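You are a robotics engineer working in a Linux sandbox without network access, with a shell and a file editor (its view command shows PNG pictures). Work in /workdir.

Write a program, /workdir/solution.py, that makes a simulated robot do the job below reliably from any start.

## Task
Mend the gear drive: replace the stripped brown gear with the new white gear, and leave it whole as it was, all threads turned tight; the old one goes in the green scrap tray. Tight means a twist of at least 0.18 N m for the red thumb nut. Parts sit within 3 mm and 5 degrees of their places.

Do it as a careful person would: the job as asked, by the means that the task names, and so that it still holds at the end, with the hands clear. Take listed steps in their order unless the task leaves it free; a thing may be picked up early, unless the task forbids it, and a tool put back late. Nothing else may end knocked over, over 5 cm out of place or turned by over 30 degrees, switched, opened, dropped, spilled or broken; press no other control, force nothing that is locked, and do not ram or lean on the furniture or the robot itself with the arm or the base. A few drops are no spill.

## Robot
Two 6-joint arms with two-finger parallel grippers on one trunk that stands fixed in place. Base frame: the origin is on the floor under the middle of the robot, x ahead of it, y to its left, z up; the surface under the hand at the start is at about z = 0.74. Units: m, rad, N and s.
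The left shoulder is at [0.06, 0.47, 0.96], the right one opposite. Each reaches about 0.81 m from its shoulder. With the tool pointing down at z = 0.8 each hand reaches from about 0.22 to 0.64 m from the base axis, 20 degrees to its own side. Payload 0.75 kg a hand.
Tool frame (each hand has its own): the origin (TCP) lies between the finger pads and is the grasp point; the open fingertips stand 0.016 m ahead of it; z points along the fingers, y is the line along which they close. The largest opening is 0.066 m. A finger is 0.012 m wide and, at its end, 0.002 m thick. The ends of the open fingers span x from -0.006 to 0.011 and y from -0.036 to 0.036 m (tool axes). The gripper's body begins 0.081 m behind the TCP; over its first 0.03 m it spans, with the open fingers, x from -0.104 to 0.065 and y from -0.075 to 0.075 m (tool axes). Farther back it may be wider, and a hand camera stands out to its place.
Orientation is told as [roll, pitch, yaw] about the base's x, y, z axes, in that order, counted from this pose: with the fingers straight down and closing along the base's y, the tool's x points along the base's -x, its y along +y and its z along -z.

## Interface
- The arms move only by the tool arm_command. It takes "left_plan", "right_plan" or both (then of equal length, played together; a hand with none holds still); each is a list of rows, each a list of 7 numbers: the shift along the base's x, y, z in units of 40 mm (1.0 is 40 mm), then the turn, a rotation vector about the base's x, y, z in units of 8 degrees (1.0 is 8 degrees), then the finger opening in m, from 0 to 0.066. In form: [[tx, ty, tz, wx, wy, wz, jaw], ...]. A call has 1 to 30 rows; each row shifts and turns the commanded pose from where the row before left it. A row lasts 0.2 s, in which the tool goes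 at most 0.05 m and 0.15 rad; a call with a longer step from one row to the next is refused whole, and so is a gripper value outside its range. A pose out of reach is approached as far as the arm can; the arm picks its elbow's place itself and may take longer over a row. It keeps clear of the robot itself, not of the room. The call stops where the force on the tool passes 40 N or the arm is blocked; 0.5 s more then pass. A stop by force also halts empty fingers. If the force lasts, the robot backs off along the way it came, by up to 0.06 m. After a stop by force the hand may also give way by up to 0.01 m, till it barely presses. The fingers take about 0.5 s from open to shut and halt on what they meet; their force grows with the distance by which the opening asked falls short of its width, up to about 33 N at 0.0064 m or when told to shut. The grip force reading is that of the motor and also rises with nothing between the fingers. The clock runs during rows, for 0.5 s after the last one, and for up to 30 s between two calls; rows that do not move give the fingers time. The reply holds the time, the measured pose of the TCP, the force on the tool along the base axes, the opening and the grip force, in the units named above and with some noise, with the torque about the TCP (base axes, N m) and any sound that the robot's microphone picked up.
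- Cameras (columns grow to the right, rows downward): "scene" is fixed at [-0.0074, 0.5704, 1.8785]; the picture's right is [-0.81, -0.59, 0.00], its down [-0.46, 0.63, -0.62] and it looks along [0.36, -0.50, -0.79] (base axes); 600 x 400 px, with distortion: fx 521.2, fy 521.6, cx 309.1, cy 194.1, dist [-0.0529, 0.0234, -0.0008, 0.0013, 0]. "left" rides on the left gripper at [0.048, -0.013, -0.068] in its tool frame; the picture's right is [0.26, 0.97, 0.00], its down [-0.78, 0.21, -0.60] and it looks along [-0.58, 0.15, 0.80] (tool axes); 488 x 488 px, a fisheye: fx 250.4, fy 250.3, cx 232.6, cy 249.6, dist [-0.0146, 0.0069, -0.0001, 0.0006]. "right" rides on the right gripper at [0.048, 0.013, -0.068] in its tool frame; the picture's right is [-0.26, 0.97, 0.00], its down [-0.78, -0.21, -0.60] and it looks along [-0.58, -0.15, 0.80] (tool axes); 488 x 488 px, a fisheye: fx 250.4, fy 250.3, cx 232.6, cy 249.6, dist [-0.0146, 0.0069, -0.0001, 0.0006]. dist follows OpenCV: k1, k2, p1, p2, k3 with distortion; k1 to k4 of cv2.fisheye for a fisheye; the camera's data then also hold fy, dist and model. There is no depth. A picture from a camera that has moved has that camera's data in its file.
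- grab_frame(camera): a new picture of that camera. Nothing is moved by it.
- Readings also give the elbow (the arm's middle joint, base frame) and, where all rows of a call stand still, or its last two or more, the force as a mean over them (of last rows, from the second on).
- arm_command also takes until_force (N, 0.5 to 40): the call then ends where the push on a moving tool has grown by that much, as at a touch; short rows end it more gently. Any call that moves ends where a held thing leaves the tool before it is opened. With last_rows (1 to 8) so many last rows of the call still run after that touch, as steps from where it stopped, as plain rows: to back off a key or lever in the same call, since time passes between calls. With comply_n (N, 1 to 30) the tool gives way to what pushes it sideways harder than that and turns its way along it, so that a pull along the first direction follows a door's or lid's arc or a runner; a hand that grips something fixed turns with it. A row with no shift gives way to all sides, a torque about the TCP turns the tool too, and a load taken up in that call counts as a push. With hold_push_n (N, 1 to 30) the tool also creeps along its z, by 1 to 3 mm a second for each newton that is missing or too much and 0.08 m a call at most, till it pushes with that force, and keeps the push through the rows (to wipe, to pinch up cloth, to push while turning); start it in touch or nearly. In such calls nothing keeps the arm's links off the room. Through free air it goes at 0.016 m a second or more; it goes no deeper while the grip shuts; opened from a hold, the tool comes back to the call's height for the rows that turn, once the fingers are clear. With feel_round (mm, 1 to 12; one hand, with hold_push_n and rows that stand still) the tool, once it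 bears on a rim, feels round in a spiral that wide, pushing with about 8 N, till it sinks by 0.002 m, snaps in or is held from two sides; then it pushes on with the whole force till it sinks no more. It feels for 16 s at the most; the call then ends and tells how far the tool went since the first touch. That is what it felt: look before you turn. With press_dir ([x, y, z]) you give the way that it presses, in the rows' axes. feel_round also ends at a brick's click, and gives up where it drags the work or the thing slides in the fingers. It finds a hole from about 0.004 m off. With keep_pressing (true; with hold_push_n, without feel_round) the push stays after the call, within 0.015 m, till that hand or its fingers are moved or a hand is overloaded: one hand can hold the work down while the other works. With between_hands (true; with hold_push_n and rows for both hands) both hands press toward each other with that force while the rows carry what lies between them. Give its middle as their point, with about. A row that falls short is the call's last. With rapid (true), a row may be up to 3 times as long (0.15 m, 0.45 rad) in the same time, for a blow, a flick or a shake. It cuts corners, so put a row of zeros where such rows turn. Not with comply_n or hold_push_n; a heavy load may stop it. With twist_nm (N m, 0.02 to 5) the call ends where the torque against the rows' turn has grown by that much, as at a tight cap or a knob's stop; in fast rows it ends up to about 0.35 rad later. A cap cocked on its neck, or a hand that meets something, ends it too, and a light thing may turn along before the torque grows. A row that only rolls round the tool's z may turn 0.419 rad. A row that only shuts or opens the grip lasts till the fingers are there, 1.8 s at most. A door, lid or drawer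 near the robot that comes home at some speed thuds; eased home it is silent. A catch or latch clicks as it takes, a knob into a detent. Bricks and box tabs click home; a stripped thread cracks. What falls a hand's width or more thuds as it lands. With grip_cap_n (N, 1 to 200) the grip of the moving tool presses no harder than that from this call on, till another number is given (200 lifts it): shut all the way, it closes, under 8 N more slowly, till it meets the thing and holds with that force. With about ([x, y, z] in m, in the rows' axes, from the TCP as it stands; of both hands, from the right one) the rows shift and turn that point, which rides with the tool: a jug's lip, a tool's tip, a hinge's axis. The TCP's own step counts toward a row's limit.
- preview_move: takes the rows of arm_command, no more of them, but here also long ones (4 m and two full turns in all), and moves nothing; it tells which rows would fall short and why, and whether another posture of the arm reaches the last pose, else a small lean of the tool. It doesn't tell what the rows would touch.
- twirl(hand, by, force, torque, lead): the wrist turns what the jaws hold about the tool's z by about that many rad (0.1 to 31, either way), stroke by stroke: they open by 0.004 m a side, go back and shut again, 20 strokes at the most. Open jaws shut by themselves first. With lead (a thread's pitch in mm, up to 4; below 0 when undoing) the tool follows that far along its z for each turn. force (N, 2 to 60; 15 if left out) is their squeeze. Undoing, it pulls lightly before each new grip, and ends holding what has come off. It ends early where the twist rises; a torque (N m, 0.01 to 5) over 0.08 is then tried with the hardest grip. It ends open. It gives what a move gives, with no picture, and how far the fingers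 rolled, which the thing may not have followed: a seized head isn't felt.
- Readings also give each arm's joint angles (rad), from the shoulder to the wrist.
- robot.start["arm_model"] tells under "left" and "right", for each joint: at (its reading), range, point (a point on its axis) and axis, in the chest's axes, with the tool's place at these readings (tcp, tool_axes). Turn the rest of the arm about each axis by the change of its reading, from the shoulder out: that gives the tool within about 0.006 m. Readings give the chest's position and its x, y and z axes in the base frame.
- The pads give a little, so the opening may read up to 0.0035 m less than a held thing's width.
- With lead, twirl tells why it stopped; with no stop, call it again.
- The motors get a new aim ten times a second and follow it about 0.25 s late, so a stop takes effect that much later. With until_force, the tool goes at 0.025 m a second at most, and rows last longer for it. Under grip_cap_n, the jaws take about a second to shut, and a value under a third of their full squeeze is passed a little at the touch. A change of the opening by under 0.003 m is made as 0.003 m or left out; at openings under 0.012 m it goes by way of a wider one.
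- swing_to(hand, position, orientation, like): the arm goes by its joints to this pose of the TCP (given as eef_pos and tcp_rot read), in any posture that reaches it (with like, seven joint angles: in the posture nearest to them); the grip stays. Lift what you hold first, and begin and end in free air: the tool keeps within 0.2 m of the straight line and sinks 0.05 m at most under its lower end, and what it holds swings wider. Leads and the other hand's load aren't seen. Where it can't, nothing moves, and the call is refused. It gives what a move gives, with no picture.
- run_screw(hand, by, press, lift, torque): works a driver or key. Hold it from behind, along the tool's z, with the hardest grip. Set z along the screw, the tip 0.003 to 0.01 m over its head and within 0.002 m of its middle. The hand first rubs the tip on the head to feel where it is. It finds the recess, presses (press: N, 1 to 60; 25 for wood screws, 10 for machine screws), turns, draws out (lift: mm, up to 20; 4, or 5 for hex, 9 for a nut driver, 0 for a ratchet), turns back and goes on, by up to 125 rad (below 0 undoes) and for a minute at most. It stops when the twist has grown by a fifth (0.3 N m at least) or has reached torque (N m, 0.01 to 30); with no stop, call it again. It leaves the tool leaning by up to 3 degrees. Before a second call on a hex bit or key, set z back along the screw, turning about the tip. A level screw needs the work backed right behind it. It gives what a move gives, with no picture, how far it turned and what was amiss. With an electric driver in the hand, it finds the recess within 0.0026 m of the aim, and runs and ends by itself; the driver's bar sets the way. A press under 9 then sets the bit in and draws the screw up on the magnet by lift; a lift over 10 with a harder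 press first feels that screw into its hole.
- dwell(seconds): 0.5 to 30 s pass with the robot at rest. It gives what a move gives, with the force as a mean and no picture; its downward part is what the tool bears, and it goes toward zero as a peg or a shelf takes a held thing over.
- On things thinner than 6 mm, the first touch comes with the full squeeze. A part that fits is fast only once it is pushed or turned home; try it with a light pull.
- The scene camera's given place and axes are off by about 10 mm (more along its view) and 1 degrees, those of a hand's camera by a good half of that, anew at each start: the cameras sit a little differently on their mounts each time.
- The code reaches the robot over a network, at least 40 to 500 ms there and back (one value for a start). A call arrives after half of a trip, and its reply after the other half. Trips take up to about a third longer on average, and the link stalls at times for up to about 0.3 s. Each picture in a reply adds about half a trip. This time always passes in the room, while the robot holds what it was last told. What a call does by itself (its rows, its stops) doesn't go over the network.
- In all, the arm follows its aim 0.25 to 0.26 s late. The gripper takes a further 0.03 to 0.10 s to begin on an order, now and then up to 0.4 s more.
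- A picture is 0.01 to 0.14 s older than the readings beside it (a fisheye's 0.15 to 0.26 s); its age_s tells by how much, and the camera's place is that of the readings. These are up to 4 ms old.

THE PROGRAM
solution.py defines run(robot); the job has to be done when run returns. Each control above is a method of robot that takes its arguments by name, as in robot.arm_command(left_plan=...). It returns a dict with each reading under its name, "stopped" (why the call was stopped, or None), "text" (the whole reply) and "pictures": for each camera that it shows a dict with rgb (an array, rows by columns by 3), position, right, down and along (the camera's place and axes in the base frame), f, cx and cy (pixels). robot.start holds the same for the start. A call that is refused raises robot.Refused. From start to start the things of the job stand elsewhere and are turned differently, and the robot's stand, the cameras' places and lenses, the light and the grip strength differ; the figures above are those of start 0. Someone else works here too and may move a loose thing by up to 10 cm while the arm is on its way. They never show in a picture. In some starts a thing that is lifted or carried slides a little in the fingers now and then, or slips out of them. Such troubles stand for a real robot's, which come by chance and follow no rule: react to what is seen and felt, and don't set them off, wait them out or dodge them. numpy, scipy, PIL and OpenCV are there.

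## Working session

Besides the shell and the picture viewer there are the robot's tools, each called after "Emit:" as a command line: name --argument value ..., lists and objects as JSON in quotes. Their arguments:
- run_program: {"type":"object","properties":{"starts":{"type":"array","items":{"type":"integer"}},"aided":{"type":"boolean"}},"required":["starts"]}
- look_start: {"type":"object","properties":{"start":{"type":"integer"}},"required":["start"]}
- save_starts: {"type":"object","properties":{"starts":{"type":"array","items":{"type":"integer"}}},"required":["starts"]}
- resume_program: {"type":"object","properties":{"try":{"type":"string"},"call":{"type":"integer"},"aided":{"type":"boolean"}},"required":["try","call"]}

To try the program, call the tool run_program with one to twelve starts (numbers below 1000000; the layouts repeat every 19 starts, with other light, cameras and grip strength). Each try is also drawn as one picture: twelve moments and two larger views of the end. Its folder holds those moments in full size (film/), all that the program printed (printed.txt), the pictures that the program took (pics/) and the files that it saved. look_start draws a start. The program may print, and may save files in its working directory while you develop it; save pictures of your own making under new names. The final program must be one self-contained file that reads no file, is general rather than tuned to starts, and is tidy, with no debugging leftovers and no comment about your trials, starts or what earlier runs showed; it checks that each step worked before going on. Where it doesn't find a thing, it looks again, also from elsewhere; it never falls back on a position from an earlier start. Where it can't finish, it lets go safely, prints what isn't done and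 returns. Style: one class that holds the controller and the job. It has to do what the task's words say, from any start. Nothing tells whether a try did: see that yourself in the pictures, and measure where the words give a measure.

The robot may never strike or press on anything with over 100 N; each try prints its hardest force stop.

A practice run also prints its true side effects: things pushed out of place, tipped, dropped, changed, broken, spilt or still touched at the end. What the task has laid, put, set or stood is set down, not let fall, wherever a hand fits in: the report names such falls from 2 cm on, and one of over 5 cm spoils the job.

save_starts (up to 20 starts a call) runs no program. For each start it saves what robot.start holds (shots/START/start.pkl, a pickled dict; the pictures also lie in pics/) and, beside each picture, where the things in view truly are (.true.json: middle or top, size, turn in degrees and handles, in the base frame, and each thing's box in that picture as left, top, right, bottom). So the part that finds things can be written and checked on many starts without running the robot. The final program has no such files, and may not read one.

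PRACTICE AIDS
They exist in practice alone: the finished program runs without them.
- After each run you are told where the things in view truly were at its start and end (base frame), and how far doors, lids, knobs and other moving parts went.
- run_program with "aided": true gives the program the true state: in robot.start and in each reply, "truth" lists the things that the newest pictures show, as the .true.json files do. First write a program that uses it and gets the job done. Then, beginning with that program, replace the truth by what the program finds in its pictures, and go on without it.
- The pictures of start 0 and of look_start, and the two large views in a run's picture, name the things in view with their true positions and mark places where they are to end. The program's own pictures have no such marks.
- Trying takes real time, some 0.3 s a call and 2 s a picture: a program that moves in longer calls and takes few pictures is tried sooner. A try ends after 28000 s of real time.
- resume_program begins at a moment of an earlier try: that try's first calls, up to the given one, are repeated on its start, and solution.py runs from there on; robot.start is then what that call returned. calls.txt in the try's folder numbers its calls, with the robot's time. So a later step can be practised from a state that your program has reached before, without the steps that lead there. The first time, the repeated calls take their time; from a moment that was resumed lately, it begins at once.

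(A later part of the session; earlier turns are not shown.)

Emit:
run_program --starts '[0,2,3,5,6,7,8,9,10,11,13,18]' --aided true

```text
start 0: the program ran to its end; ended at 145 s after 86 calls; force stops 0; side effects: none; picture: runs/017_start0/film.png
truly, at the start (base frame, m): new white gear middle [0.363, 0.094, 0.756], turned 178.0 degrees; black output gear middle [0.424, -0.059, 0.787], turned -90.0 degrees; blue bridge middle [0.424, -0.04, 0.791], turned -90.0 degrees; red thumb nut middle [0.424, -0.059, 0.821], turned -90.0 degrees; stripped brown gear middle [0.424, -0.021, 0.786], turned -90.0 degrees; red magnet coil middle [0.469, -0.195, 0.766], turned 90.0 degrees; dark grey sock middle [0.502, 0.255, 0.744], its own corners (two of the hem, then the upper outer ends) [[0.363, 0.3, 0.745], [0.491, 0.19, 0.745], [0.654, 0.254, 0.746], [0.63, 0.306, 0.747]], the middle of its top edge [0.474, 0.262, 0.741], 100% lying open; green scrap tray middle [0.526, 0.101, 0.752], turned 134.0 degrees; base servo middle [0.469, -0.3, 0.763], turned -90.0 degrees; dark grey sock middle [0.502, 0.365, 0.744], its own corners (two of the hem, then the upper outer ends) [[0.363, 0.41, 0.745], [0.491, 0.3, 0.745], [0.654, 0.364, 0.746], [0.63, 0.416, 0.747]], the middle of its top edge [0.474, 0.372, 0.741], 100% lying open; shoulder servo middle [0.569, -0.25, 0.766], turned -90.0 degrees; brass thumb nut middle [0.449, -0.405, 0.748], turned 90.0 degrees; grey turntable middle [0.569, -0.335, 0.75], turned -90.0 degrees; brass thumb nut middle [0.449, -0.47, 0.748], turned 90.0 degrees
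truly, at the end (base frame, m): new white gear middle [0.363, 0.094, 0.756], turned 178.0 degrees; black output gear middle [0.424, -0.059, 0.787], turned -90.0 degrees; blue bridge middle [0.424, -0.04, 0.791], turned -90.0 degrees; red thumb nut middle [0.424, -0.059, 0.821], turned -90.0 degrees; stripped brown gear middle [0.424, -0.021, 0.786], turned -90.0 degrees; scrap tray top [0.526, 0.101, 0.744], turned 134.0 degrees; brass thumb nut middle [0.449, -0.405, 0.748], turned 90.0 degrees; brass thumb nut middle [0.449, -0.47, 0.748], turned 90.0 degrees; base servo middle [0.469, -0.3, 0.763], turned -90.0 degrees; dark grey sock middle [0.502, 0.365, 0.744], its own corners (two of the hem, then the upper outer ends) [[0.363, 0.41, 0.745], [0.491, 0.3, 0.745], [0.654, 0.364, 0.746], [0.63, 0.416, 0.747]], the middle of its top edge [0.474, 0.372, 0.741], 100% lying open; purple screen cloth middle [0.461, 0.576, 0.74], its own corners [[0.338, 0.702, 0.741], [0.334, 0.463, 0.742], [0.575, 0.456, 0.741], [0.58, 0.694, 0.741]], 100% lying open; red magnet coil middle [0.469, -0.195, 0.766], turned 90.0 degrees; dark grey sock middle [0.502, 0.255, 0.744], its own corners (two of the hem, then the upper outer ends) [[0.363, 0.3, 0.745], [0.491, 0.19, 0.745], [0.654, 0.254, 0.746], [0.63, 0.306, 0.747]], the middle of its top edge [0.474, 0.262, 0.741], 100% lying open; yellow link middle [0.449, -0.616, 0.758], turned -90.0 degrees; grey turntable middle [0.569, -0.335, 0.75], turned -90.0 degrees; shoulder servo middle [0.569, -0.25, 0.766], turned -90.0 degrees
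Giving up: the white gear was not found.
Not done: the red thumb nut is not known to be fitted in its place.
Not done: the blue bridge is not known to be fitted in its place.
Not done: the black gear is not known to be fitted in its place.
Not done: the brown gear is not known to be in the scrap tray.
Not done: the white gear is not known to be fitted in its place.

start 2: the program ran to its end; ended at 622 s after 345 calls; force stops 0; side effects: none; picture: runs/017_start2/film.png
truly, at the start (base frame, m): new white gear middle [0.309, 0.074, 0.756], turned 18.0 degrees; black output gear middle [0.424, -0.059, 0.787], turned -90.0 degrees; blue bridge middle [0.424, -0.04, 0.791], turned -90.0 degrees; red thumb nut middle [0.424, -0.059, 0.821], turned -90.0 degrees; stripped brown gear middle [0.424, -0.021, 0.786], turned -90.0 degrees; scrap tray top [0.606, 0.029, 0.744], turned -77.0 degrees; red magnet coil middle [0.469, -0.195, 0.766], turned 90.0 degrees; dark grey sock middle [0.502, 0.255, 0.744], its own corners (two of the hem, then the upper outer ends) [[0.363, 0.3, 0.745], [0.491, 0.19, 0.745], [0.654, 0.254, 0.746], [0.63, 0.306, 0.747]], the middle of its top edge [0.474, 0.262, 0.741], 100% lying open; base servo middle [0.469, -0.3, 0.763], turned -90.0 degrees; green scrap tray middle [0.606, 0.029, 0.752], turned -77.0 degrees; shoulder servo middle [0.569, -0.25, 0.766], turned -90.0 degrees; dark grey sock middle [0.502, 0.365, 0.744], its own corners (two of the hem, then the upper outer ends) [[0.363, 0.41, 0.745], [0.491, 0.3, 0.745], [0.654, 0.364, 0.746], [0.63, 0.416, 0.747]], the middle of its top edge [0.474, 0.372, 0.741], 100% lying open; brass thumb nut middle [0.449, -0.405, 0.748], turned 90.0 degrees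; grey turntable middle [0.569, -0.335, 0.75], turned -90.0 degrees; brass thumb nut middle [0.449, -0.47, 0.748], turned 90.0 degrees
truly, at the end (base frame, m): new white gear middle [0.424, -0.021, 0.786], turned 21.0 degrees; black output gear middle [0.424, -0.059, 0.787], turned -89.0 degrees; blue bridge middle [0.424, -0.04, 0.791], turned -90.0 degrees; red thumb nut middle [0.424, -0.059, 0.821], turned 144.0 degrees; stripped brown gear middle [0.593, 0.03, 0.76], turned -76.0 degrees; scrap tray top [0.606, 0.029, 0.744], turned -77.0 degrees; brass thumb nut middle [0.449, -0.405, 0.748], turned 90.0 degrees; brass thumb nut middle [0.449, -0.47, 0.748], turned 90.0 degrees; base servo middle [0.469, -0.3, 0.763], turned -90.0 degrees; dark grey sock middle [0.502, 0.365, 0.744], its own corners (two of the hem, then the upper outer ends) [[0.363, 0.41, 0.745], [0.491, 0.3, 0.745], [0.654, 0.364, 0.746], [0.63, 0.416, 0.747]], the middle of its top edge [0.474, 0.372, 0.741], 100% lying open; purple screen cloth middle [0.461, 0.576, 0.74], its own corners [[0.338, 0.702, 0.741], [0.334, 0.463, 0.742], [0.575, 0.456, 0.741], [0.58, 0.694, 0.741]], 100% lying open; red magnet coil middle [0.469, -0.195, 0.766], turned 90.0 degrees; dark grey sock middle [0.502, 0.255, 0.744], its own corners (two of the hem, then the upper outer ends) [[0.363, 0.3, 0.745], [0.491, 0.19, 0.745], [0.654, 0.254, 0.746], [0.63, 0.306, 0.747]], the middle of its top edge [0.474, 0.262, 0.741], 100% lying open; yellow link middle [0.449, -0.616, 0.758], turned -90.0 degrees; grey turntable middle [0.569, -0.335, 0.75], turned -90.0 degrees; shoulder servo middle [0.569, -0.25, 0.766], turned -90.0 degrees
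Giving up: the brown gear was not found.
Not done: the brown gear is not known to be in the scrap tray.

start 3: the program ran to its end; ended at 590 s after 331 calls; force stops 0; side effects: none; picture: runs/017_start3/film.png
truly, at the start (base frame, m): new white gear middle [0.308, 0.011, 0.756], turned -119.0 degrees; black output gear middle [0.424, -0.059, 0.787], turned -90.0 degrees; blue bridge middle [0.424, -0.04, 0.791], turned -90.0 degrees; red thumb nut middle [0.424, -0.059, 0.821], turned -90.0 degrees; stripped brown gear middle [0.424, -0.021, 0.786], turned -90.0 degrees; scrap tray top [0.423, 0.106, 0.744], turned 82.0 degrees; green scrap tray middle [0.423, 0.106, 0.752], turned 82.0 degrees; red magnet coil middle [0.469, -0.195, 0.766], turned 90.0 degrees; base servo middle [0.469, -0.3, 0.763], turned -90.0 degrees; dark grey sock middle [0.502, 0.255, 0.744], its own corners (two of the hem, then the upper outer ends) [[0.363, 0.3, 0.745], [0.491, 0.19, 0.745], [0.654, 0.254, 0.746], [0.63, 0.306, 0.747]], the middle of its top edge [0.474, 0.262, 0.741], 100% lying open; shoulder servo middle [0.569, -0.25, 0.766], turned -90.0 degrees; dark grey sock middle [0.502, 0.365, 0.744], its own corners (two of the hem, then the upper outer ends) [[0.363, 0.41, 0.745], [0.491, 0.3, 0.745], [0.654, 0.364, 0.746], [0.63, 0.416, 0.747]], the middle of its top edge [0.474, 0.372, 0.741], 100% lying open; brass thumb nut middle [0.449, -0.405, 0.748], turned 90.0 degrees; grey turntable middle [0.569, -0.335, 0.75], turned -90.0 degrees; gear drive leaflet middle [0.737, -0.057, 0.873], turned -98.0 degrees; brass thumb nut middle [0.449, -0.47, 0.748], turned 90.0 degrees
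truly, at the end (base frame, m): new white gear middle [0.424, -0.022, 0.786], turned -120.0 degrees; black output gear middle [0.424, -0.059, 0.787], turned -90.0 degrees; blue bridge middle [0.424, -0.04, 0.791], turned -90.0 degrees; red thumb nut middle [0.424, -0.059, 0.821], turned -155.0 degrees; stripped brown gear middle [0.423, 0.107, 0.76], turned -75.0 degrees; scrap tray top [0.423, 0.106, 0.744], turned 82.0 degrees; brass thumb nut middle [0.449, -0.405, 0.748], turned 90.0 degrees; brass thumb nut middle [0.449, -0.47, 0.748], turned 90.0 degrees; base servo middle [0.469, -0.3, 0.763], turned -90.0 degrees; dark grey sock middle [0.502, 0.365, 0.744], its own corners (two of the hem, then the upper outer ends) [[0.363, 0.41, 0.745], [0.491, 0.3, 0.745], [0.654, 0.364, 0.746], [0.63, 0.416, 0.747]], the middle of its top edge [0.474, 0.372, 0.741], 100% lying open; red magnet coil middle [0.469, -0.195, 0.766], turned 90.0 degrees; purple screen cloth middle [0.461, 0.576, 0.74], its own corners [[0.338, 0.702, 0.741], [0.334, 0.463, 0.742], [0.575, 0.456, 0.741], [0.58, 0.694, 0.741]], 100% lying open; dark grey sock middle [0.502, 0.255, 0.744], its own corners (two of the hem, then the upper outer ends) [[0.363, 0.3, 0.745], [0.491, 0.19, 0.745], [0.654, 0.254, 0.746], [0.63, 0.306, 0.747]], the middle of its top edge [0.474, 0.262, 0.741], 100% lying open; yellow link middle [0.449, -0.616, 0.758], turned -90.0 degrees; grey turntable middle [0.569, -0.335, 0.75], turned -90.0 degrees; shoulder servo middle [0.569, -0.25, 0.766], turned -90.0 degrees
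Giving up: the brown gear was not found.
Not done: the brown gear is not known to be in the scrap tray.

start 5: the program ran to its end; ended at 683 s after 354 calls; force stops 0; side effects: none; picture: runs/017_start5/film.png
truly, at the start (base frame, m): new white gear middle [0.314, 0.089, 0.756], turned -30.0 degrees; black output gear middle [0.424, -0.059, 0.787], turned -90.0 degrees; blue bridge middle [0.424, -0.04, 0.791], turned -90.0 degrees; red thumb nut middle [0.424, -0.059, 0.821], turned -90.0 degrees; stripped brown gear middle [0.424, -0.021, 0.786], turned -90.0 degrees; scrap tray top [0.582, 0.076, 0.744], turned -85.0 degrees; red magnet coil middle [0.469, -0.195, 0.766], turned 90.0 degrees; base servo middle [0.469, -0.3, 0.763], turned -90.0 degrees; dark grey sock middle [0.502, 0.255, 0.744], its own corners (two of the hem, then the upper outer ends) [[0.363, 0.3, 0.745], [0.491, 0.19, 0.745], [0.654, 0.254, 0.746], [0.63, 0.306, 0.747]], the middle of its top edge [0.474, 0.262, 0.741], 100% lying open; shoulder servo middle [0.569, -0.25, 0.766], turned -90.0 degrees; green scrap tray middle [0.582, 0.076, 0.752], turned -85.0 degrees; brass thumb nut middle [0.449, -0.405, 0.748], turned 90.0 degrees; grey turntable middle [0.569, -0.335, 0.75], turned -90.0 degrees; dark grey sock middle [0.502, 0.365, 0.744], its own corners (two of the hem, then the upper outer ends) [[0.363, 0.41, 0.745], [0.491, 0.3, 0.745], [0.654, 0.364, 0.746], [0.63, 0.416, 0.747]], the middle of its top edge [0.474, 0.372, 0.741], 100% lying open; brass thumb nut middle [0.449, -0.47, 0.748], turned 90.0 degrees
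truly, at the end (base frame, m): new white gear middle [0.424, -0.022, 0.786], turned -20.0 degrees; black output gear middle [0.424, -0.059, 0.787], turned -89.0 degrees; blue bridge middle [0.424, -0.04, 0.791], turned -90.0 degrees; red thumb nut middle [0.424, -0.059, 0.821], turned 107.0 degrees; stripped brown gear middle [0.582, 0.076, 0.76], turned -60.0 degrees; scrap tray top [0.582, 0.076, 0.744], turned -85.0 degrees; brass thumb nut middle [0.449, -0.405, 0.748], turned 90.0 degrees; brass thumb nut middle [0.449, -0.47, 0.748], turned 90.0 degrees; base servo middle [0.469, -0.3, 0.763], turned -90.0 degrees; dark grey sock middle [0.502, 0.365, 0.744], its own corners (two of the hem, then the upper outer ends) [[0.363, 0.41, 0.745], [0.491, 0.3, 0.745], [0.654, 0.364, 0.746], [0.63, 0.416, 0.747]], the middle of its top edge [0.474, 0.372, 0.741], 100% lying open; red magnet coil middle [0.469, -0.195, 0.766], turned 90.0 degrees; purple screen cloth middle [0.461, 0.576, 0.74], its own corners [[0.338, 0.702, 0.741], [0.334, 0.463, 0.742], [0.575, 0.456, 0.741], [0.58, 0.694, 0.741]], 100% lying open; yellow link middle [0.449, -0.616, 0.758], turned -90.0 degrees; dark grey sock middle [0.502, 0.255, 0.744], its own corners (two of the hem, then the upper outer ends) [[0.363, 0.3, 0.745], [0.491, 0.19, 0.745], [0.654, 0.254, 0.746], [0.63, 0.306, 0.747]], the middle of its top edge [0.474, 0.262, 0.741], 100% lying open; grey turntable middle [0.569, -0.335, 0.75], turned -90.0 degrees; shoulder servo middle [0.569, -0.25, 0.766], turned -90.0 degrees
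Giving up: the brown gear was not found.
Not done: the brown gear is not known to be in the scrap tray.

start 6: the program ran to its end; ended at 801 s after 477 calls; force stops 0; side effects: none; picture: runs/017_start6/film.png
truly, at the start (base frame, m): new white gear middle [0.369, 0.038, 0.756], turned -35.0 degrees; black output gear middle [0.424, -0.109, 0.787], turned -90.0 degrees; blue bridge middle [0.424, -0.09, 0.791], turned -90.0 degrees; red thumb nut middle [0.424, -0.109, 0.821], turned -90.0 degrees; stripped brown gear middle [0.424, -0.071, 0.786], turned -90.0 degrees; scrap tray top [0.561, 0.002, 0.744], turned -75.0 degrees; dark grey sock middle [0.502, 0.205, 0.744], its own corners (two of the hem, then the upper outer ends) [[0.363, 0.25, 0.745], [0.491, 0.14, 0.745], [0.654, 0.204, 0.746], [0.63, 0.256, 0.747]], the middle of its top edge [0.474, 0.212, 0.741], 100% lying open; green scrap tray middle [0.561, 0.002, 0.752], turned -75.0 degrees; red magnet coil middle [0.469, -0.245, 0.766], turned 90.0 degrees; dark grey sock middle [0.502, 0.315, 0.744], its own corners (two of the hem, then the upper outer ends) [[0.363, 0.36, 0.745], [0.491, 0.25, 0.745], [0.654, 0.314, 0.746], [0.63, 0.366, 0.747]], the middle of its top edge [0.474, 0.322, 0.741], 100% lying open; base servo middle [0.469, -0.35, 0.763], turned -90.0 degrees; shoulder servo middle [0.569, -0.3, 0.766], turned -90.0 degrees
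truly, at the end (base frame, m): new white gear middle [0.424, -0.071, 0.786], turned -11.0 degrees; black output gear middle [0.332, -0.183, 0.757], turned -90.0 degrees; blue bridge middle [0.293, -0.056, 0.761], turned -120.0 degrees; red thumb nut middle [0.34, -0.106, 0.748], turned -162.0 degrees; stripped brown gear middle [0.551, -0.003, 0.76], turned -120.0 degrees; scrap tray top [0.561, 0.002, 0.744], turned -75.0 degrees; brass thumb nut middle [0.449, -0.455, 0.748], turned 90.0 degrees; base servo middle [0.469, -0.35, 0.763], turned -90.0 degrees; brass thumb nut middle [0.449, -0.52, 0.748], turned 90.0 degrees; red magnet coil middle [0.469, -0.245, 0.766], turned 90.0 degrees; purple screen cloth middle [0.461, 0.526, 0.74], its own corners [[0.338, 0.652, 0.741], [0.334, 0.413, 0.742], [0.575, 0.406, 0.741], [0.58, 0.644, 0.741]], 100% lying open; dark grey sock middle [0.502, 0.315, 0.744], its own corners (two of the hem, then the upper outer ends) [[0.363, 0.36, 0.745], [0.491, 0.25, 0.745], [0.654, 0.314, 0.746], [0.63, 0.366, 0.747]], the middle of its top edge [0.474, 0.322, 0.741], 100% lying open; grey turntable middle [0.569, -0.385, 0.75], turned -90.0 degrees; shoulder servo middle [0.569, -0.3, 0.766], turned -90.0 degrees; dark grey sock middle [0.502, 0.205, 0.744], its own corners (two of the hem, then the upper outer ends) [[0.363, 0.25, 0.745], [0.491, 0.14, 0.745], [0.654, 0.204, 0.746], [0.63, 0.256, 0.747]], the middle of its top edge [0.474, 0.212, 0.741], 100% lying open
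Mishap: the white gear is not where it was expected.
Mishap: the white gear is not where it was expected.
Mishap: the white gear is not where it was expected.
Mishap: the white gear is not where it was expected.
Mishap: the white gear is not where it was expected.
Mishap: the white gear is not where it was expected.
Mishap: the white gear is not where it was expected.
Mishap: the white gear is not where it was expected.
Mishap: the white gear is not where it was expected.
Mishap: the white gear is not where it was expected.
Mishap: the white gear is not where it was expected.
Mishap: the white gear is not where it was expected.
Mishap: the white gear is not where it was expected.
Mishap: the white gear is not where it was expected.
Mishap: the white gear is not where it was expected.
Mishap: the white gear is not where it was expected.
Giving up: the white gear was not found.
Not done: the white gear is not known to be fitted in its place.
Not done: the black gear is not known to be fitted in its place.
Not done: the blue bridge is not known to be fitted in its place.
Not done: the red thumb nut is not known to be fitted in its place.
Not done: the brown gear is not known to be in the scrap tray.

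start 7: the program ran to its end; ended at 569 s after 328 calls; force stops 0; side effects: none; picture: runs/017_start7/film.png
truly, at the start (base frame, m): new white gear middle [0.321, -0.001, 0.756], turned 151.0 degrees; black output gear middle [0.424, -0.059, 0.787], turned -90.0 degrees; blue bridge middle [0.424, -0.04, 0.791], turned -90.0 degrees; red thumb nut middle [0.424, -0.059, 0.821], turned -90.0 degrees; stripped brown gear middle [0.424, -0.021, 0.786], turned -90.0 degrees; scrap tray top [0.593, 0.038, 0.744], turned -96.0 degrees; red magnet coil middle [0.469, -0.195, 0.766], turned 90.0 degrees; dark grey sock middle [0.502, 0.255, 0.744], its own corners (two of the hem, then the upper outer ends) [[0.363, 0.3, 0.745], [0.491, 0.19, 0.745], [0.654, 0.254, 0.746], [0.63, 0.306, 0.747]], the middle of its top edge [0.474, 0.262, 0.741], 100% lying open; base servo middle [0.469, -0.3, 0.763], turned -90.0 degrees; green scrap tray middle [0.593, 0.038, 0.752], turned -96.0 degrees; shoulder servo middle [0.569, -0.25, 0.766], turned -90.0 degrees; dark grey sock middle [0.502, 0.365, 0.744], its own corners (two of the hem, then the upper outer ends) [[0.363, 0.41, 0.745], [0.491, 0.3, 0.745], [0.654, 0.364, 0.746], [0.63, 0.416, 0.747]], the middle of its top edge [0.474, 0.372, 0.741], 100% lying open; brass thumb nut middle [0.449, -0.405, 0.748], turned 90.0 degrees; grey turntable middle [0.569, -0.335, 0.75], turned -90.0 degrees
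truly, at the end (base frame, m): new white gear middle [0.424, -0.021, 0.786], turned 157.0 degrees; black output gear middle [0.424, -0.059, 0.787], turned -89.0 degrees; blue bridge middle [0.424, -0.04, 0.791], turned -90.0 degrees; red thumb nut middle [0.424, -0.059, 0.821], turned -121.0 degrees; stripped brown gear middle [0.595, 0.036, 0.76], turned -76.0 degrees; scrap tray top [0.593, 0.038, 0.744], turned -96.0 degrees; brass thumb nut middle [0.449, -0.405, 0.748], turned 90.0 degrees; brass thumb nut middle [0.449, -0.47, 0.748], turned 90.0 degrees; base servo middle [0.469, -0.3, 0.763], turned -90.0 degrees; dark grey sock middle [0.502, 0.365, 0.744], its own corners (two of the hem, then the upper outer ends) [[0.363, 0.41, 0.745], [0.491, 0.3, 0.745], [0.654, 0.364, 0.746], [0.63, 0.416, 0.747]], the middle of its top edge [0.474, 0.372, 0.741], 100% lying open; purple screen cloth middle [0.461, 0.576, 0.74], its own corners [[0.338, 0.702, 0.741], [0.334, 0.463, 0.742], [0.575, 0.456, 0.741], [0.58, 0.694, 0.741]], 100% lying open; red magnet coil middle [0.469, -0.195, 0.766], turned 90.0 degrees; yellow link middle [0.449, -0.616, 0.758], turned -90.0 degrees; dark grey sock middle [0.502, 0.255, 0.744], its own corners (two of the hem, then the upper outer ends) [[0.363, 0.3, 0.745], [0.491, 0.19, 0.745], [0.654, 0.254, 0.746], [0.63, 0.306, 0.747]], the middle of its top edge [0.474, 0.262, 0.741], 100% lying open; grey turntable middle [0.569, -0.335, 0.75], turned -90.0 degrees; shoulder servo middle [0.569, -0.25, 0.766], turned -90.0 degrees
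Mishap: the white gear did not go all the way down.
Giving up: the brown gear was not found.
Not done: the brown gear is not known to be in the scrap tray.

start 8: the program ran to its end; ended at 641 s after 339 calls; force stops 0; side effects: none; picture: runs/017_start8/film.png
truly, at the start (base frame, m): new white gear middle [0.334, 0.119, 0.756], turned -82.0 degrees; black output gear middle [0.424, -0.009, 0.787], turned -90.0 degrees; blue bridge middle [0.424, 0.01, 0.791], turned -90.0 degrees; red thumb nut middle [0.424, -0.009, 0.821], turned -90.0 degrees; stripped brown gear middle [0.424, 0.029, 0.786], turned -90.0 degrees; scrap tray top [0.536, 0.122, 0.744], turned -90.0 degrees; green scrap tray middle [0.536, 0.122, 0.752], turned -90.0 degrees; red magnet coil middle [0.469, -0.145, 0.766], turned 90.0 degrees; dark grey sock middle [0.502, 0.305, 0.744], its own corners (two of the hem, then the upper outer ends) [[0.363, 0.35, 0.745], [0.491, 0.24, 0.745], [0.654, 0.304, 0.746], [0.63, 0.356, 0.747]], the middle of its top edge [0.474, 0.312, 0.741], 100% lying open; base servo middle [0.469, -0.25, 0.763], turned -90.0 degrees; dark grey sock middle [0.502, 0.415, 0.744], its own corners (two of the hem, then the upper outer ends) [[0.363, 0.46, 0.745], [0.491, 0.35, 0.745], [0.654, 0.414, 0.746], [0.63, 0.466, 0.747]], the middle of its top edge [0.474, 0.422, 0.741], 100% lying open; shoulder servo middle [0.569, -0.2, 0.766], turned -90.0 degrees; grey turntable middle [0.569, -0.285, 0.75], turned -90.0 degrees; gear drive leaflet middle [0.741, -0.001, 0.873], turned -88.0 degrees
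truly, at the end (base frame, m): new white gear middle [0.424, 0.029, 0.786], turned -77.0 degrees; black output gear middle [0.424, -0.009, 0.787], turned -90.0 degrees; blue bridge middle [0.424, 0.01, 0.791], turned -90.0 degrees; red thumb nut middle [0.424, -0.009, 0.821], turned 179.0 degrees; stripped brown gear middle [0.53, 0.12, 0.76], turned -75.0 degrees; scrap tray top [0.536, 0.122, 0.744], turned -90.0 degrees; brass thumb nut middle [0.449, -0.42, 0.748], turned 90.0 degrees; brass thumb nut middle [0.449, -0.355, 0.748], turned 90.0 degrees; base servo middle [0.469, -0.25, 0.763], turned -90.0 degrees; yellow link middle [0.449, -0.566, 0.758], turned -90.0 degrees; dark grey sock middle [0.502, 0.415, 0.744], its own corners (two of the hem, then the upper outer ends) [[0.363, 0.46, 0.745], [0.491, 0.35, 0.745], [0.654, 0.414, 0.746], [0.63, 0.466, 0.747]], the middle of its top edge [0.474, 0.422, 0.741], 100% lying open; dark grey sock middle [0.502, 0.305, 0.744], its own corners (two of the hem, then the upper outer ends) [[0.363, 0.35, 0.745], [0.491, 0.24, 0.745], [0.654, 0.304, 0.746], [0.63, 0.356, 0.747]], the middle of its top edge [0.474, 0.312, 0.741], 100% lying open; purple screen cloth middle [0.461, 0.626, 0.74], its own corners [[0.338, 0.752, 0.741], [0.334, 0.513, 0.742], [0.575, 0.506, 0.741], [0.58, 0.744, 0.741]], 100% lying open; red magnet coil middle [0.469, -0.145, 0.766], turned 90.0 degrees; grey turntable middle [0.569, -0.285, 0.75], turned -90.0 degrees; shoulder servo middle [0.569, -0.2, 0.766], turned -90.0 degrees
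Mishap: the hand is held off its place.
Giving up: the brown gear was not found.
Not done: the brown gear is not known to be in the scrap tray.

start 9: the program ran to its end; ended at 640 s after 333 calls; force stops 0; side effects: none; picture: runs/017_start9/film.png
truly, at the start (base frame, m): new white gear middle [0.312, -0.04, 0.756], turned -20.0 degrees; black output gear middle [0.424, -0.059, 0.787], turned -90.0 degrees; blue bridge middle [0.424, -0.04, 0.791], turned -90.0 degrees; red thumb nut middle [0.424, -0.059, 0.821], turned -90.0 degrees; stripped brown gear middle [0.424, -0.021, 0.786], turned -90.0 degrees; scrap tray top [0.558, 0.062, 0.744], turned 23.0 degrees; red magnet coil middle [0.469, -0.195, 0.766], turned 90.0 degrees; base servo middle [0.469, -0.3, 0.763], turned -90.0 degrees; shoulder servo middle [0.569, -0.25, 0.766], turned -90.0 degrees; dark grey sock middle [0.502, 0.255, 0.744], its own corners (two of the hem, then the upper outer ends) [[0.363, 0.3, 0.745], [0.491, 0.19, 0.745], [0.654, 0.254, 0.746], [0.63, 0.306, 0.747]], the middle of its top edge [0.474, 0.262, 0.741], 100% lying open; brass thumb nut middle [0.449, -0.405, 0.748], turned 90.0 degrees; green scrap tray middle [0.558, 0.062, 0.752], turned 23.0 degrees; grey turntable middle [0.569, -0.335, 0.75], turned -90.0 degrees; dark grey sock middle [0.502, 0.365, 0.744], its own corners (two of the hem, then the upper outer ends) [[0.363, 0.41, 0.745], [0.491, 0.3, 0.745], [0.654, 0.364, 0.746], [0.63, 0.416, 0.747]], the middle of its top edge [0.474, 0.372, 0.741], 100% lying open; brass thumb nut middle [0.449, -0.47, 0.748], turned 90.0 degrees
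truly, at the end (base frame, m): new white gear middle [0.424, -0.021, 0.786], turned -15.0 degrees; black output gear middle [0.424, -0.058, 0.787], turned -90.0 degrees; blue bridge middle [0.424, -0.04, 0.791], turned -90.0 degrees; red thumb nut middle [0.424, -0.059, 0.821], turned 135.0 degrees; stripped brown gear middle [0.555, 0.07, 0.76], turned -78.0 degrees; scrap tray top [0.558, 0.062, 0.744], turned 23.0 degrees; brass thumb nut middle [0.449, -0.405, 0.748], turned 90.0 degrees; brass thumb nut middle [0.449, -0.47, 0.748], turned 90.0 degrees; base servo middle [0.469, -0.3, 0.763], turned -90.0 degrees; dark grey sock middle [0.502, 0.365, 0.744], its own corners (two of the hem, then the upper outer ends) [[0.363, 0.41, 0.745], [0.491, 0.3, 0.745], [0.654, 0.364, 0.746], [0.63, 0.416, 0.747]], the middle of its top edge [0.474, 0.372, 0.741], 100% lying open; purple screen cloth middle [0.461, 0.576, 0.74], its own corners [[0.338, 0.702, 0.741], [0.334, 0.463, 0.742], [0.575, 0.456, 0.741], [0.58, 0.694, 0.741]], 100% lying open; red magnet coil middle [0.469, -0.195, 0.766], turned 90.0 degrees; dark grey sock middle [0.502, 0.255, 0.744], its own corners (two of the hem, then the upper outer ends) [[0.363, 0.3, 0.745], [0.491, 0.19, 0.745], [0.654, 0.254, 0.746], [0.63, 0.306, 0.747]], the middle of its top edge [0.474, 0.262, 0.741], 100% lying open; yellow link middle [0.449, -0.616, 0.758], turned -90.0 degrees; grey turntable middle [0.569, -0.335, 0.75], turned -90.0 degrees
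Giving up: the brown gear was not found.
Not done: the brown gear is not known to be in the scrap tray.

start 10: the program ran to its end; ended at 178 s after 105 calls; force stops 1, the hardest at 40 N; side effects: none; picture: runs/017_start10/film.png
truly, at the start (base frame, m): new white gear middle [0.337, 0.142, 0.756], turned -120.0 degrees; black output gear middle [0.424, -0.009, 0.787], turned -90.0 degrees; blue bridge middle [0.424, 0.01, 0.791], turned -90.0 degrees; red thumb nut middle [0.424, -0.009, 0.821], turned -90.0 degrees; stripped brown gear middle [0.424, 0.029, 0.786], turned -90.0 degrees; scrap tray top [0.554, 0.112, 0.744], turned -105.0 degrees; red magnet coil middle [0.469, -0.145, 0.766], turned 90.0 degrees; dark grey sock middle [0.502, 0.305, 0.744], its own corners (two of the hem, then the upper outer ends) [[0.363, 0.35, 0.745], [0.491, 0.24, 0.745], [0.654, 0.304, 0.746], [0.63, 0.356, 0.747]], the middle of its top edge [0.474, 0.312, 0.741], 100% lying open; base servo middle [0.469, -0.25, 0.763], turned -90.0 degrees; green scrap tray middle [0.554, 0.112, 0.752], turned -105.0 degrees; dark grey sock middle [0.502, 0.415, 0.744], its own corners (two of the hem, then the upper outer ends) [[0.363, 0.46, 0.745], [0.491, 0.35, 0.745], [0.654, 0.414, 0.746], [0.63, 0.466, 0.747]], the middle of its top edge [0.474, 0.422, 0.741], 100% lying open; shoulder servo middle [0.569, -0.2, 0.766], turned -90.0 degrees; brass thumb nut middle [0.449, -0.355, 0.748], turned 90.0 degrees; grey turntable middle [0.569, -0.285, 0.75], turned -90.0 degrees; brass thumb nut middle [0.449, -0.42, 0.748], turned 90.0 degrees
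truly, at the end (base frame, m): new white gear middle [0.337, 0.142, 0.756], turned -120.0 degrees; black output gear middle [0.424, -0.009, 0.787], turned -90.0 degrees; blue bridge middle [0.424, 0.01, 0.791], turned -90.0 degrees; red thumb nut middle [0.424, -0.009, 0.821], turned -90.0 degrees; stripped brown gear middle [0.424, 0.029, 0.786], turned -90.0 degrees; scrap tray top [0.554, 0.112, 0.744], turned -105.0 degrees; brass thumb nut middle [0.449, -0.42, 0.748], turned 90.0 degrees; brass thumb nut middle [0.449, -0.355, 0.748], turned 90.0 degrees; base servo middle [0.469, -0.25, 0.763], turned -90.0 degrees; dark grey sock middle [0.502, 0.415, 0.744], its own corners (two of the hem, then the upper outer ends) [[0.363, 0.46, 0.745], [0.491, 0.35, 0.745], [0.654, 0.414, 0.746], [0.63, 0.466, 0.747]], the middle of its top edge [0.474, 0.422, 0.741], 100% lying open; yellow link middle [0.449, -0.566, 0.758], turned -90.0 degrees; dark grey sock middle [0.502, 0.305, 0.744], its own corners (two of the hem, then the upper outer ends) [[0.363, 0.35, 0.745], [0.491, 0.24, 0.745], [0.654, 0.304, 0.746], [0.63, 0.356, 0.747]], the middle of its top edge [0.474, 0.312, 0.741], 100% lying open; red magnet coil middle [0.469, -0.145, 0.766], turned 90.0 degrees; purple screen cloth middle [0.461, 0.626, 0.74], its own corners [[0.338, 0.752, 0.741], [0.334, 0.513, 0.742], [0.575, 0.506, 0.741], [0.58, 0.744, 0.741]], 100% lying open; grey turntable middle [0.569, -0.285, 0.75], turned -90.0 degrees; shoulder servo middle [0.569, -0.2, 0.766], turned -90.0 degrees
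Mishap: the red thumb nut is not where it was expected.
Mishap: the hand met something.
Giving up: the red thumb nut was not found.
Not done: the red thumb nut is not known to be fitted in its place.
Not done: the blue bridge is not known to be fitted in its place.
Not done: the black gear is not known to be fitted in its place.
Not done: the brown gear is not known to be in the scrap tray.
Not done: the white gear is not known to be fitted in its place.

start 11: the program ran to its end; ended at 643 s after 334 calls; force stops 0; side effects: none; picture: runs/017_start11/film.png
truly, at the start (base frame, m): new white gear middle [0.329, -0.011, 0.756], turned -36.0 degrees; black output gear middle [0.424, -0.059, 0.787], turned -90.0 degrees; blue bridge middle [0.424, -0.04, 0.791], turned -90.0 degrees; red thumb nut middle [0.424, -0.059, 0.821], turned -90.0 degrees; stripped brown gear middle [0.424, -0.021, 0.786], turned -90.0 degrees; scrap tray top [0.554, 0.086, 0.744], turned 80.0 degrees; green scrap tray middle [0.554, 0.086, 0.752], turned 80.0 degrees; red magnet coil middle [0.469, -0.195, 0.766], turned 90.0 degrees; dark grey sock middle [0.502, 0.255, 0.744], its own corners (two of the hem, then the upper outer ends) [[0.363, 0.3, 0.745], [0.491, 0.19, 0.745], [0.654, 0.254, 0.746], [0.63, 0.306, 0.747]], the middle of its top edge [0.474, 0.262, 0.741], 100% lying open; base servo middle [0.469, -0.3, 0.763], turned -90.0 degrees; dark grey sock middle [0.502, 0.365, 0.744], its own corners (two of the hem, then the upper outer ends) [[0.363, 0.41, 0.745], [0.491, 0.3, 0.745], [0.654, 0.364, 0.746], [0.63, 0.416, 0.747]], the middle of its top edge [0.474, 0.372, 0.741], 100% lying open; shoulder servo middle [0.569, -0.25, 0.766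], turned -90.0 degrees; brass thumb nut middle [0.449, -0.405, 0.748], turned 90.0 degrees; grey turntable middle [0.569, -0.335, 0.75], turned -90.0 degrees
truly, at the end (base frame, m): new white gear middle [0.424, -0.021, 0.786], turned -14.0 degrees; black output gear middle [0.424, -0.059, 0.787], turned -90.0 degrees; blue bridge middle [0.424, -0.04, 0.791], turned -90.0 degrees; red thumb nut middle [0.424, -0.059, 0.821], turned -160.0 degrees; stripped brown gear middle [0.557, 0.087, 0.76], turned -60.0 degrees; scrap tray top [0.554, 0.086, 0.744], turned 80.0 degrees; brass thumb nut middle [0.449, -0.405, 0.748], turned 90.0 degrees; brass thumb nut middle [0.449, -0.47, 0.748], turned 90.0 degrees; base servo middle [0.469, -0.3, 0.763], turned -90.0 degrees; dark grey sock middle [0.502, 0.365, 0.744], its own corners (two of the hem, then the upper outer ends) [[0.363, 0.41, 0.745], [0.491, 0.3, 0.745], [0.654, 0.364, 0.746], [0.63, 0.416, 0.747]], the middle of its top edge [0.474, 0.372, 0.741], 100% lying open; red magnet coil middle [0.469, -0.195, 0.766], turned 90.0 degrees; purple screen cloth middle [0.461, 0.576, 0.74], its own corners [[0.338, 0.702, 0.741], [0.334, 0.463, 0.742], [0.575, 0.456, 0.741], [0.58, 0.694, 0.741]], 100% lying open; yellow link middle [0.449, -0.616, 0.758], turned -90.0 degrees; dark grey sock middle [0.502, 0.255, 0.744], its own corners (two of the hem, then the upper outer ends) [[0.363, 0.3, 0.745], [0.491, 0.19, 0.745], [0.654, 0.254, 0.746], [0.63, 0.306, 0.747]], the middle of its top edge [0.474, 0.262, 0.741], 100% lying open; grey turntable middle [0.569, -0.335, 0.75], turned -90.0 degrees; shoulder servo middle [0.569, -0.25, 0.766], turned -90.0 degrees
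Mishap: the blue bridge is not where it was expected.
Giving up: the brown gear was not found.
Not done: the brown gear is not known to be in the scrap tray.

start 13: the program ran to its end; ended at 693 s after 354 calls; force stops 0; side effects: none; picture: runs/017_start13/film.png
truly, at the start (base frame, m): new white gear middle [0.326, 0.122, 0.756], turned 101.0 degrees; black output gear middle [0.424, -0.009, 0.787], turned -90.0 degrees; blue bridge middle [0.424, 0.01, 0.791], turned -90.0 degrees; red thumb nut middle [0.424, -0.009, 0.821], turned -90.0 degrees; stripped brown gear middle [0.424, 0.029, 0.786], turned -90.0 degrees; scrap tray top [0.561, 0.121, 0.744], turned -74.0 degrees; red magnet coil middle [0.469, -0.145, 0.766], turned 90.0 degrees; base servo middle [0.469, -0.25, 0.763], turned -90.0 degrees; shoulder servo middle [0.569, -0.2, 0.766], turned -90.0 degrees; brass thumb nut middle [0.449, -0.355, 0.748], turned 90.0 degrees; grey turntable middle [0.569, -0.285, 0.75], turned -90.0 degrees; green scrap tray middle [0.561, 0.121, 0.752], turned -74.0 degrees; brass thumb nut middle [0.449, -0.42, 0.748], turned 90.0 degrees; dark grey sock middle [0.502, 0.305, 0.744], its own corners (two of the hem, then the upper outer ends) [[0.363, 0.35, 0.745], [0.491, 0.24, 0.745], [0.654, 0.304, 0.746], [0.63, 0.356, 0.747]], the middle of its top edge [0.474, 0.312, 0.741], 100% lying open
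truly, at the end (base frame, m): new white gear middle [0.424, 0.029, 0.786], turned 100.0 degrees; black output gear middle [0.424, -0.009, 0.787], turned -90.0 degrees; blue bridge middle [0.424, 0.01, 0.791], turned -90.0 degrees; red thumb nut middle [0.424, -0.009, 0.821], turned 134.0 degrees; stripped brown gear middle [0.559, 0.13, 0.76], turned -76.0 degrees; scrap tray top [0.561, 0.121, 0.744], turned -74.0 degrees; brass thumb nut middle [0.449, -0.42, 0.748], turned 90.0 degrees; brass thumb nut middle [0.449, -0.355, 0.748], turned 90.0 degrees; yellow link middle [0.449, -0.566, 0.758], turned -90.0 degrees; base servo middle [0.469, -0.25, 0.763], turned -90.0 degrees; dark grey sock middle [0.502, 0.415, 0.744], its own corners (two of the hem, then the upper outer ends) [[0.363, 0.46, 0.745], [0.491, 0.35, 0.745], [0.654, 0.414, 0.746], [0.63, 0.466, 0.747]], the middle of its top edge [0.474, 0.422, 0.741], 100% lying open; dark grey sock middle [0.502, 0.305, 0.744], its own corners (two of the hem, then the upper outer ends) [[0.363, 0.35, 0.745], [0.491, 0.24, 0.745], [0.654, 0.304, 0.746], [0.63, 0.356, 0.747]], the middle of its top edge [0.474, 0.312, 0.741], 100% lying open; purple screen cloth middle [0.461, 0.626, 0.74], its own corners [[0.338, 0.752, 0.741], [0.334, 0.513, 0.742], [0.575, 0.506, 0.741], [0.58, 0.744, 0.741]], 100% lying open; grey turntable middle [0.569, -0.285, 0.75], turned -90.0 degrees; red magnet coil middle [0.469, -0.145, 0.766], turned 90.0 degrees; shoulder servo middle [0.569, -0.2, 0.766], turned -90.0 degrees
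Mishap: the white gear is not where it was expected.
Giving up: the brown gear was not found.
Not done: the brown gear is not known to be in the scrap tray.

start 18: the program ran to its end; ended at 872 s after 561 calls; force stops 0; side effects: none; picture: runs/017_start18/film.png
truly, at the start (base frame, m): new white gear middle [0.299, 0.132, 0.756], turned 145.0 degrees; black output gear middle [0.424, 0.041, 0.787], turned -90.0 degrees; blue bridge middle [0.424, 0.06, 0.791], turned -90.0 degrees; red thumb nut middle [0.424, 0.041, 0.821], turned -90.0 degrees; stripped brown gear middle [0.424, 0.079, 0.786], turned -90.0 degrees; scrap tray top [0.601, 0.132, 0.744], turned -97.0 degrees; dark grey sock middle [0.502, 0.355, 0.744], its own corners (two of the hem, then the upper outer ends) [[0.363, 0.4, 0.745], [0.491, 0.29, 0.745], [0.654, 0.354, 0.746], [0.63, 0.406, 0.747]], the middle of its top edge [0.474, 0.362, 0.741], 100% lying open; dark grey sock middle [0.502, 0.465, 0.744], its own corners (two of the hem, then the upper outer ends) [[0.363, 0.51, 0.745], [0.491, 0.4, 0.745], [0.654, 0.464, 0.746], [0.63, 0.516, 0.747]], the middle of its top edge [0.474, 0.472, 0.741], 100% lying open; red magnet coil middle [0.469, -0.095, 0.766], turned 90.0 degrees; base servo middle [0.469, -0.2, 0.763], turned -90.0 degrees; green scrap tray middle [0.601, 0.132, 0.752], turned -97.0 degrees; shoulder servo middle [0.569, -0.15, 0.766], turned -90.0 degrees
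truly, at the end (base frame, m): new white gear middle [0.424, 0.079, 0.786], turned 142.0 degrees; black output gear middle [0.289, -0.031, 0.757], turned 45.0 degrees; blue bridge middle [0.445, 0.195, 0.761], turned -30.0 degrees; red thumb nut middle [0.34, 0.032, 0.748], turned 171.0 degrees; stripped brown gear middle [0.606, 0.131, 0.76], turned -75.0 degrees; scrap tray top [0.601, 0.132, 0.744], turned -97.0 degrees; brass thumb nut middle [0.449, -0.37, 0.748], turned 90.0 degrees; brass thumb nut middle [0.449, -0.305, 0.748], turned 90.0 degrees; yellow link middle [0.449, -0.516, 0.758], turned -90.0 degrees; dark grey sock middle [0.502, 0.355, 0.744], its own corners (two of the hem, then the upper outer ends) [[0.363, 0.4, 0.745], [0.491, 0.29, 0.745], [0.654, 0.354, 0.746], [0.63, 0.406, 0.747]], the middle of its top edge [0.474, 0.362, 0.741], 100% lying open; dark grey sock middle [0.502, 0.465, 0.744], its own corners (two of the hem, then the upper outer ends) [[0.363, 0.51, 0.745], [0.491, 0.4, 0.745], [0.654, 0.464, 0.746], [0.63, 0.516, 0.747]], the middle of its top edge [0.474, 0.472, 0.741], 100% lying open; base servo middle [0.469, -0.2, 0.763], turned -90.0 degrees; grey turntable middle [0.559, -0.233, 0.75], turned -92.0 degrees; purple screen cloth middle [0.461, 0.676, 0.74], its own corners [[0.338, 0.802, 0.741], [0.334, 0.563, 0.742], [0.575, 0.556, 0.741], [0.58, 0.794, 0.741]], 100% lying open; red magnet coil middle [0.469, -0.095, 0.766], turned 90.0 degrees; shoulder servo middle [0.569, -0.15, 0.766], turned -90.0 degrees
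Mishap: the white gear is not where it was expected.
Mishap: the white gear is not where it was expected.
Mishap: the white gear is not where it was expected.
Mishap: the white gear is not where it was expected.
Mishap: the white gear is not where it was expected.
Mishap: the white gear is not where it was expected.
Mishap: the white gear is not where it was expected.
Mishap: the fingers missed the white gear.
Mishap: the hand is held off its place.
Mishap: the white gear is not where it was expected.
Mishap: the hand is held off its place.
Mishap: the white gear is not where it was expected.
Mishap: the fingers missed the white gear.
Mishap: the white gear is not where it was expected.
Mishap: the white gear is not where it was expected.
Mishap: the white gear is not where it was expected.
Mishap: the white gear is not where it was expected.
Mishap: the white gear is not where it was expected.
Mishap: the fingers missed the white gear.
Mishap: the white gear is not where it was expected.
Mishap: the fingers missed the white gear.
Mishap: the fingers missed the white gear.
Mishap: the fingers missed the white gear.
Giving up: the white gear would not go where it belongs.
Not done: the white gear is not known to be fitted in its place.
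Not done: the black gear is not known to be fitted in its place.
Not done: the blue bridge is not known to be fitted in its place.
Not done: the red thumb nut is not known to be fitted in its place.
Not done: the brown gear is not known to be in the scrap tray.
```

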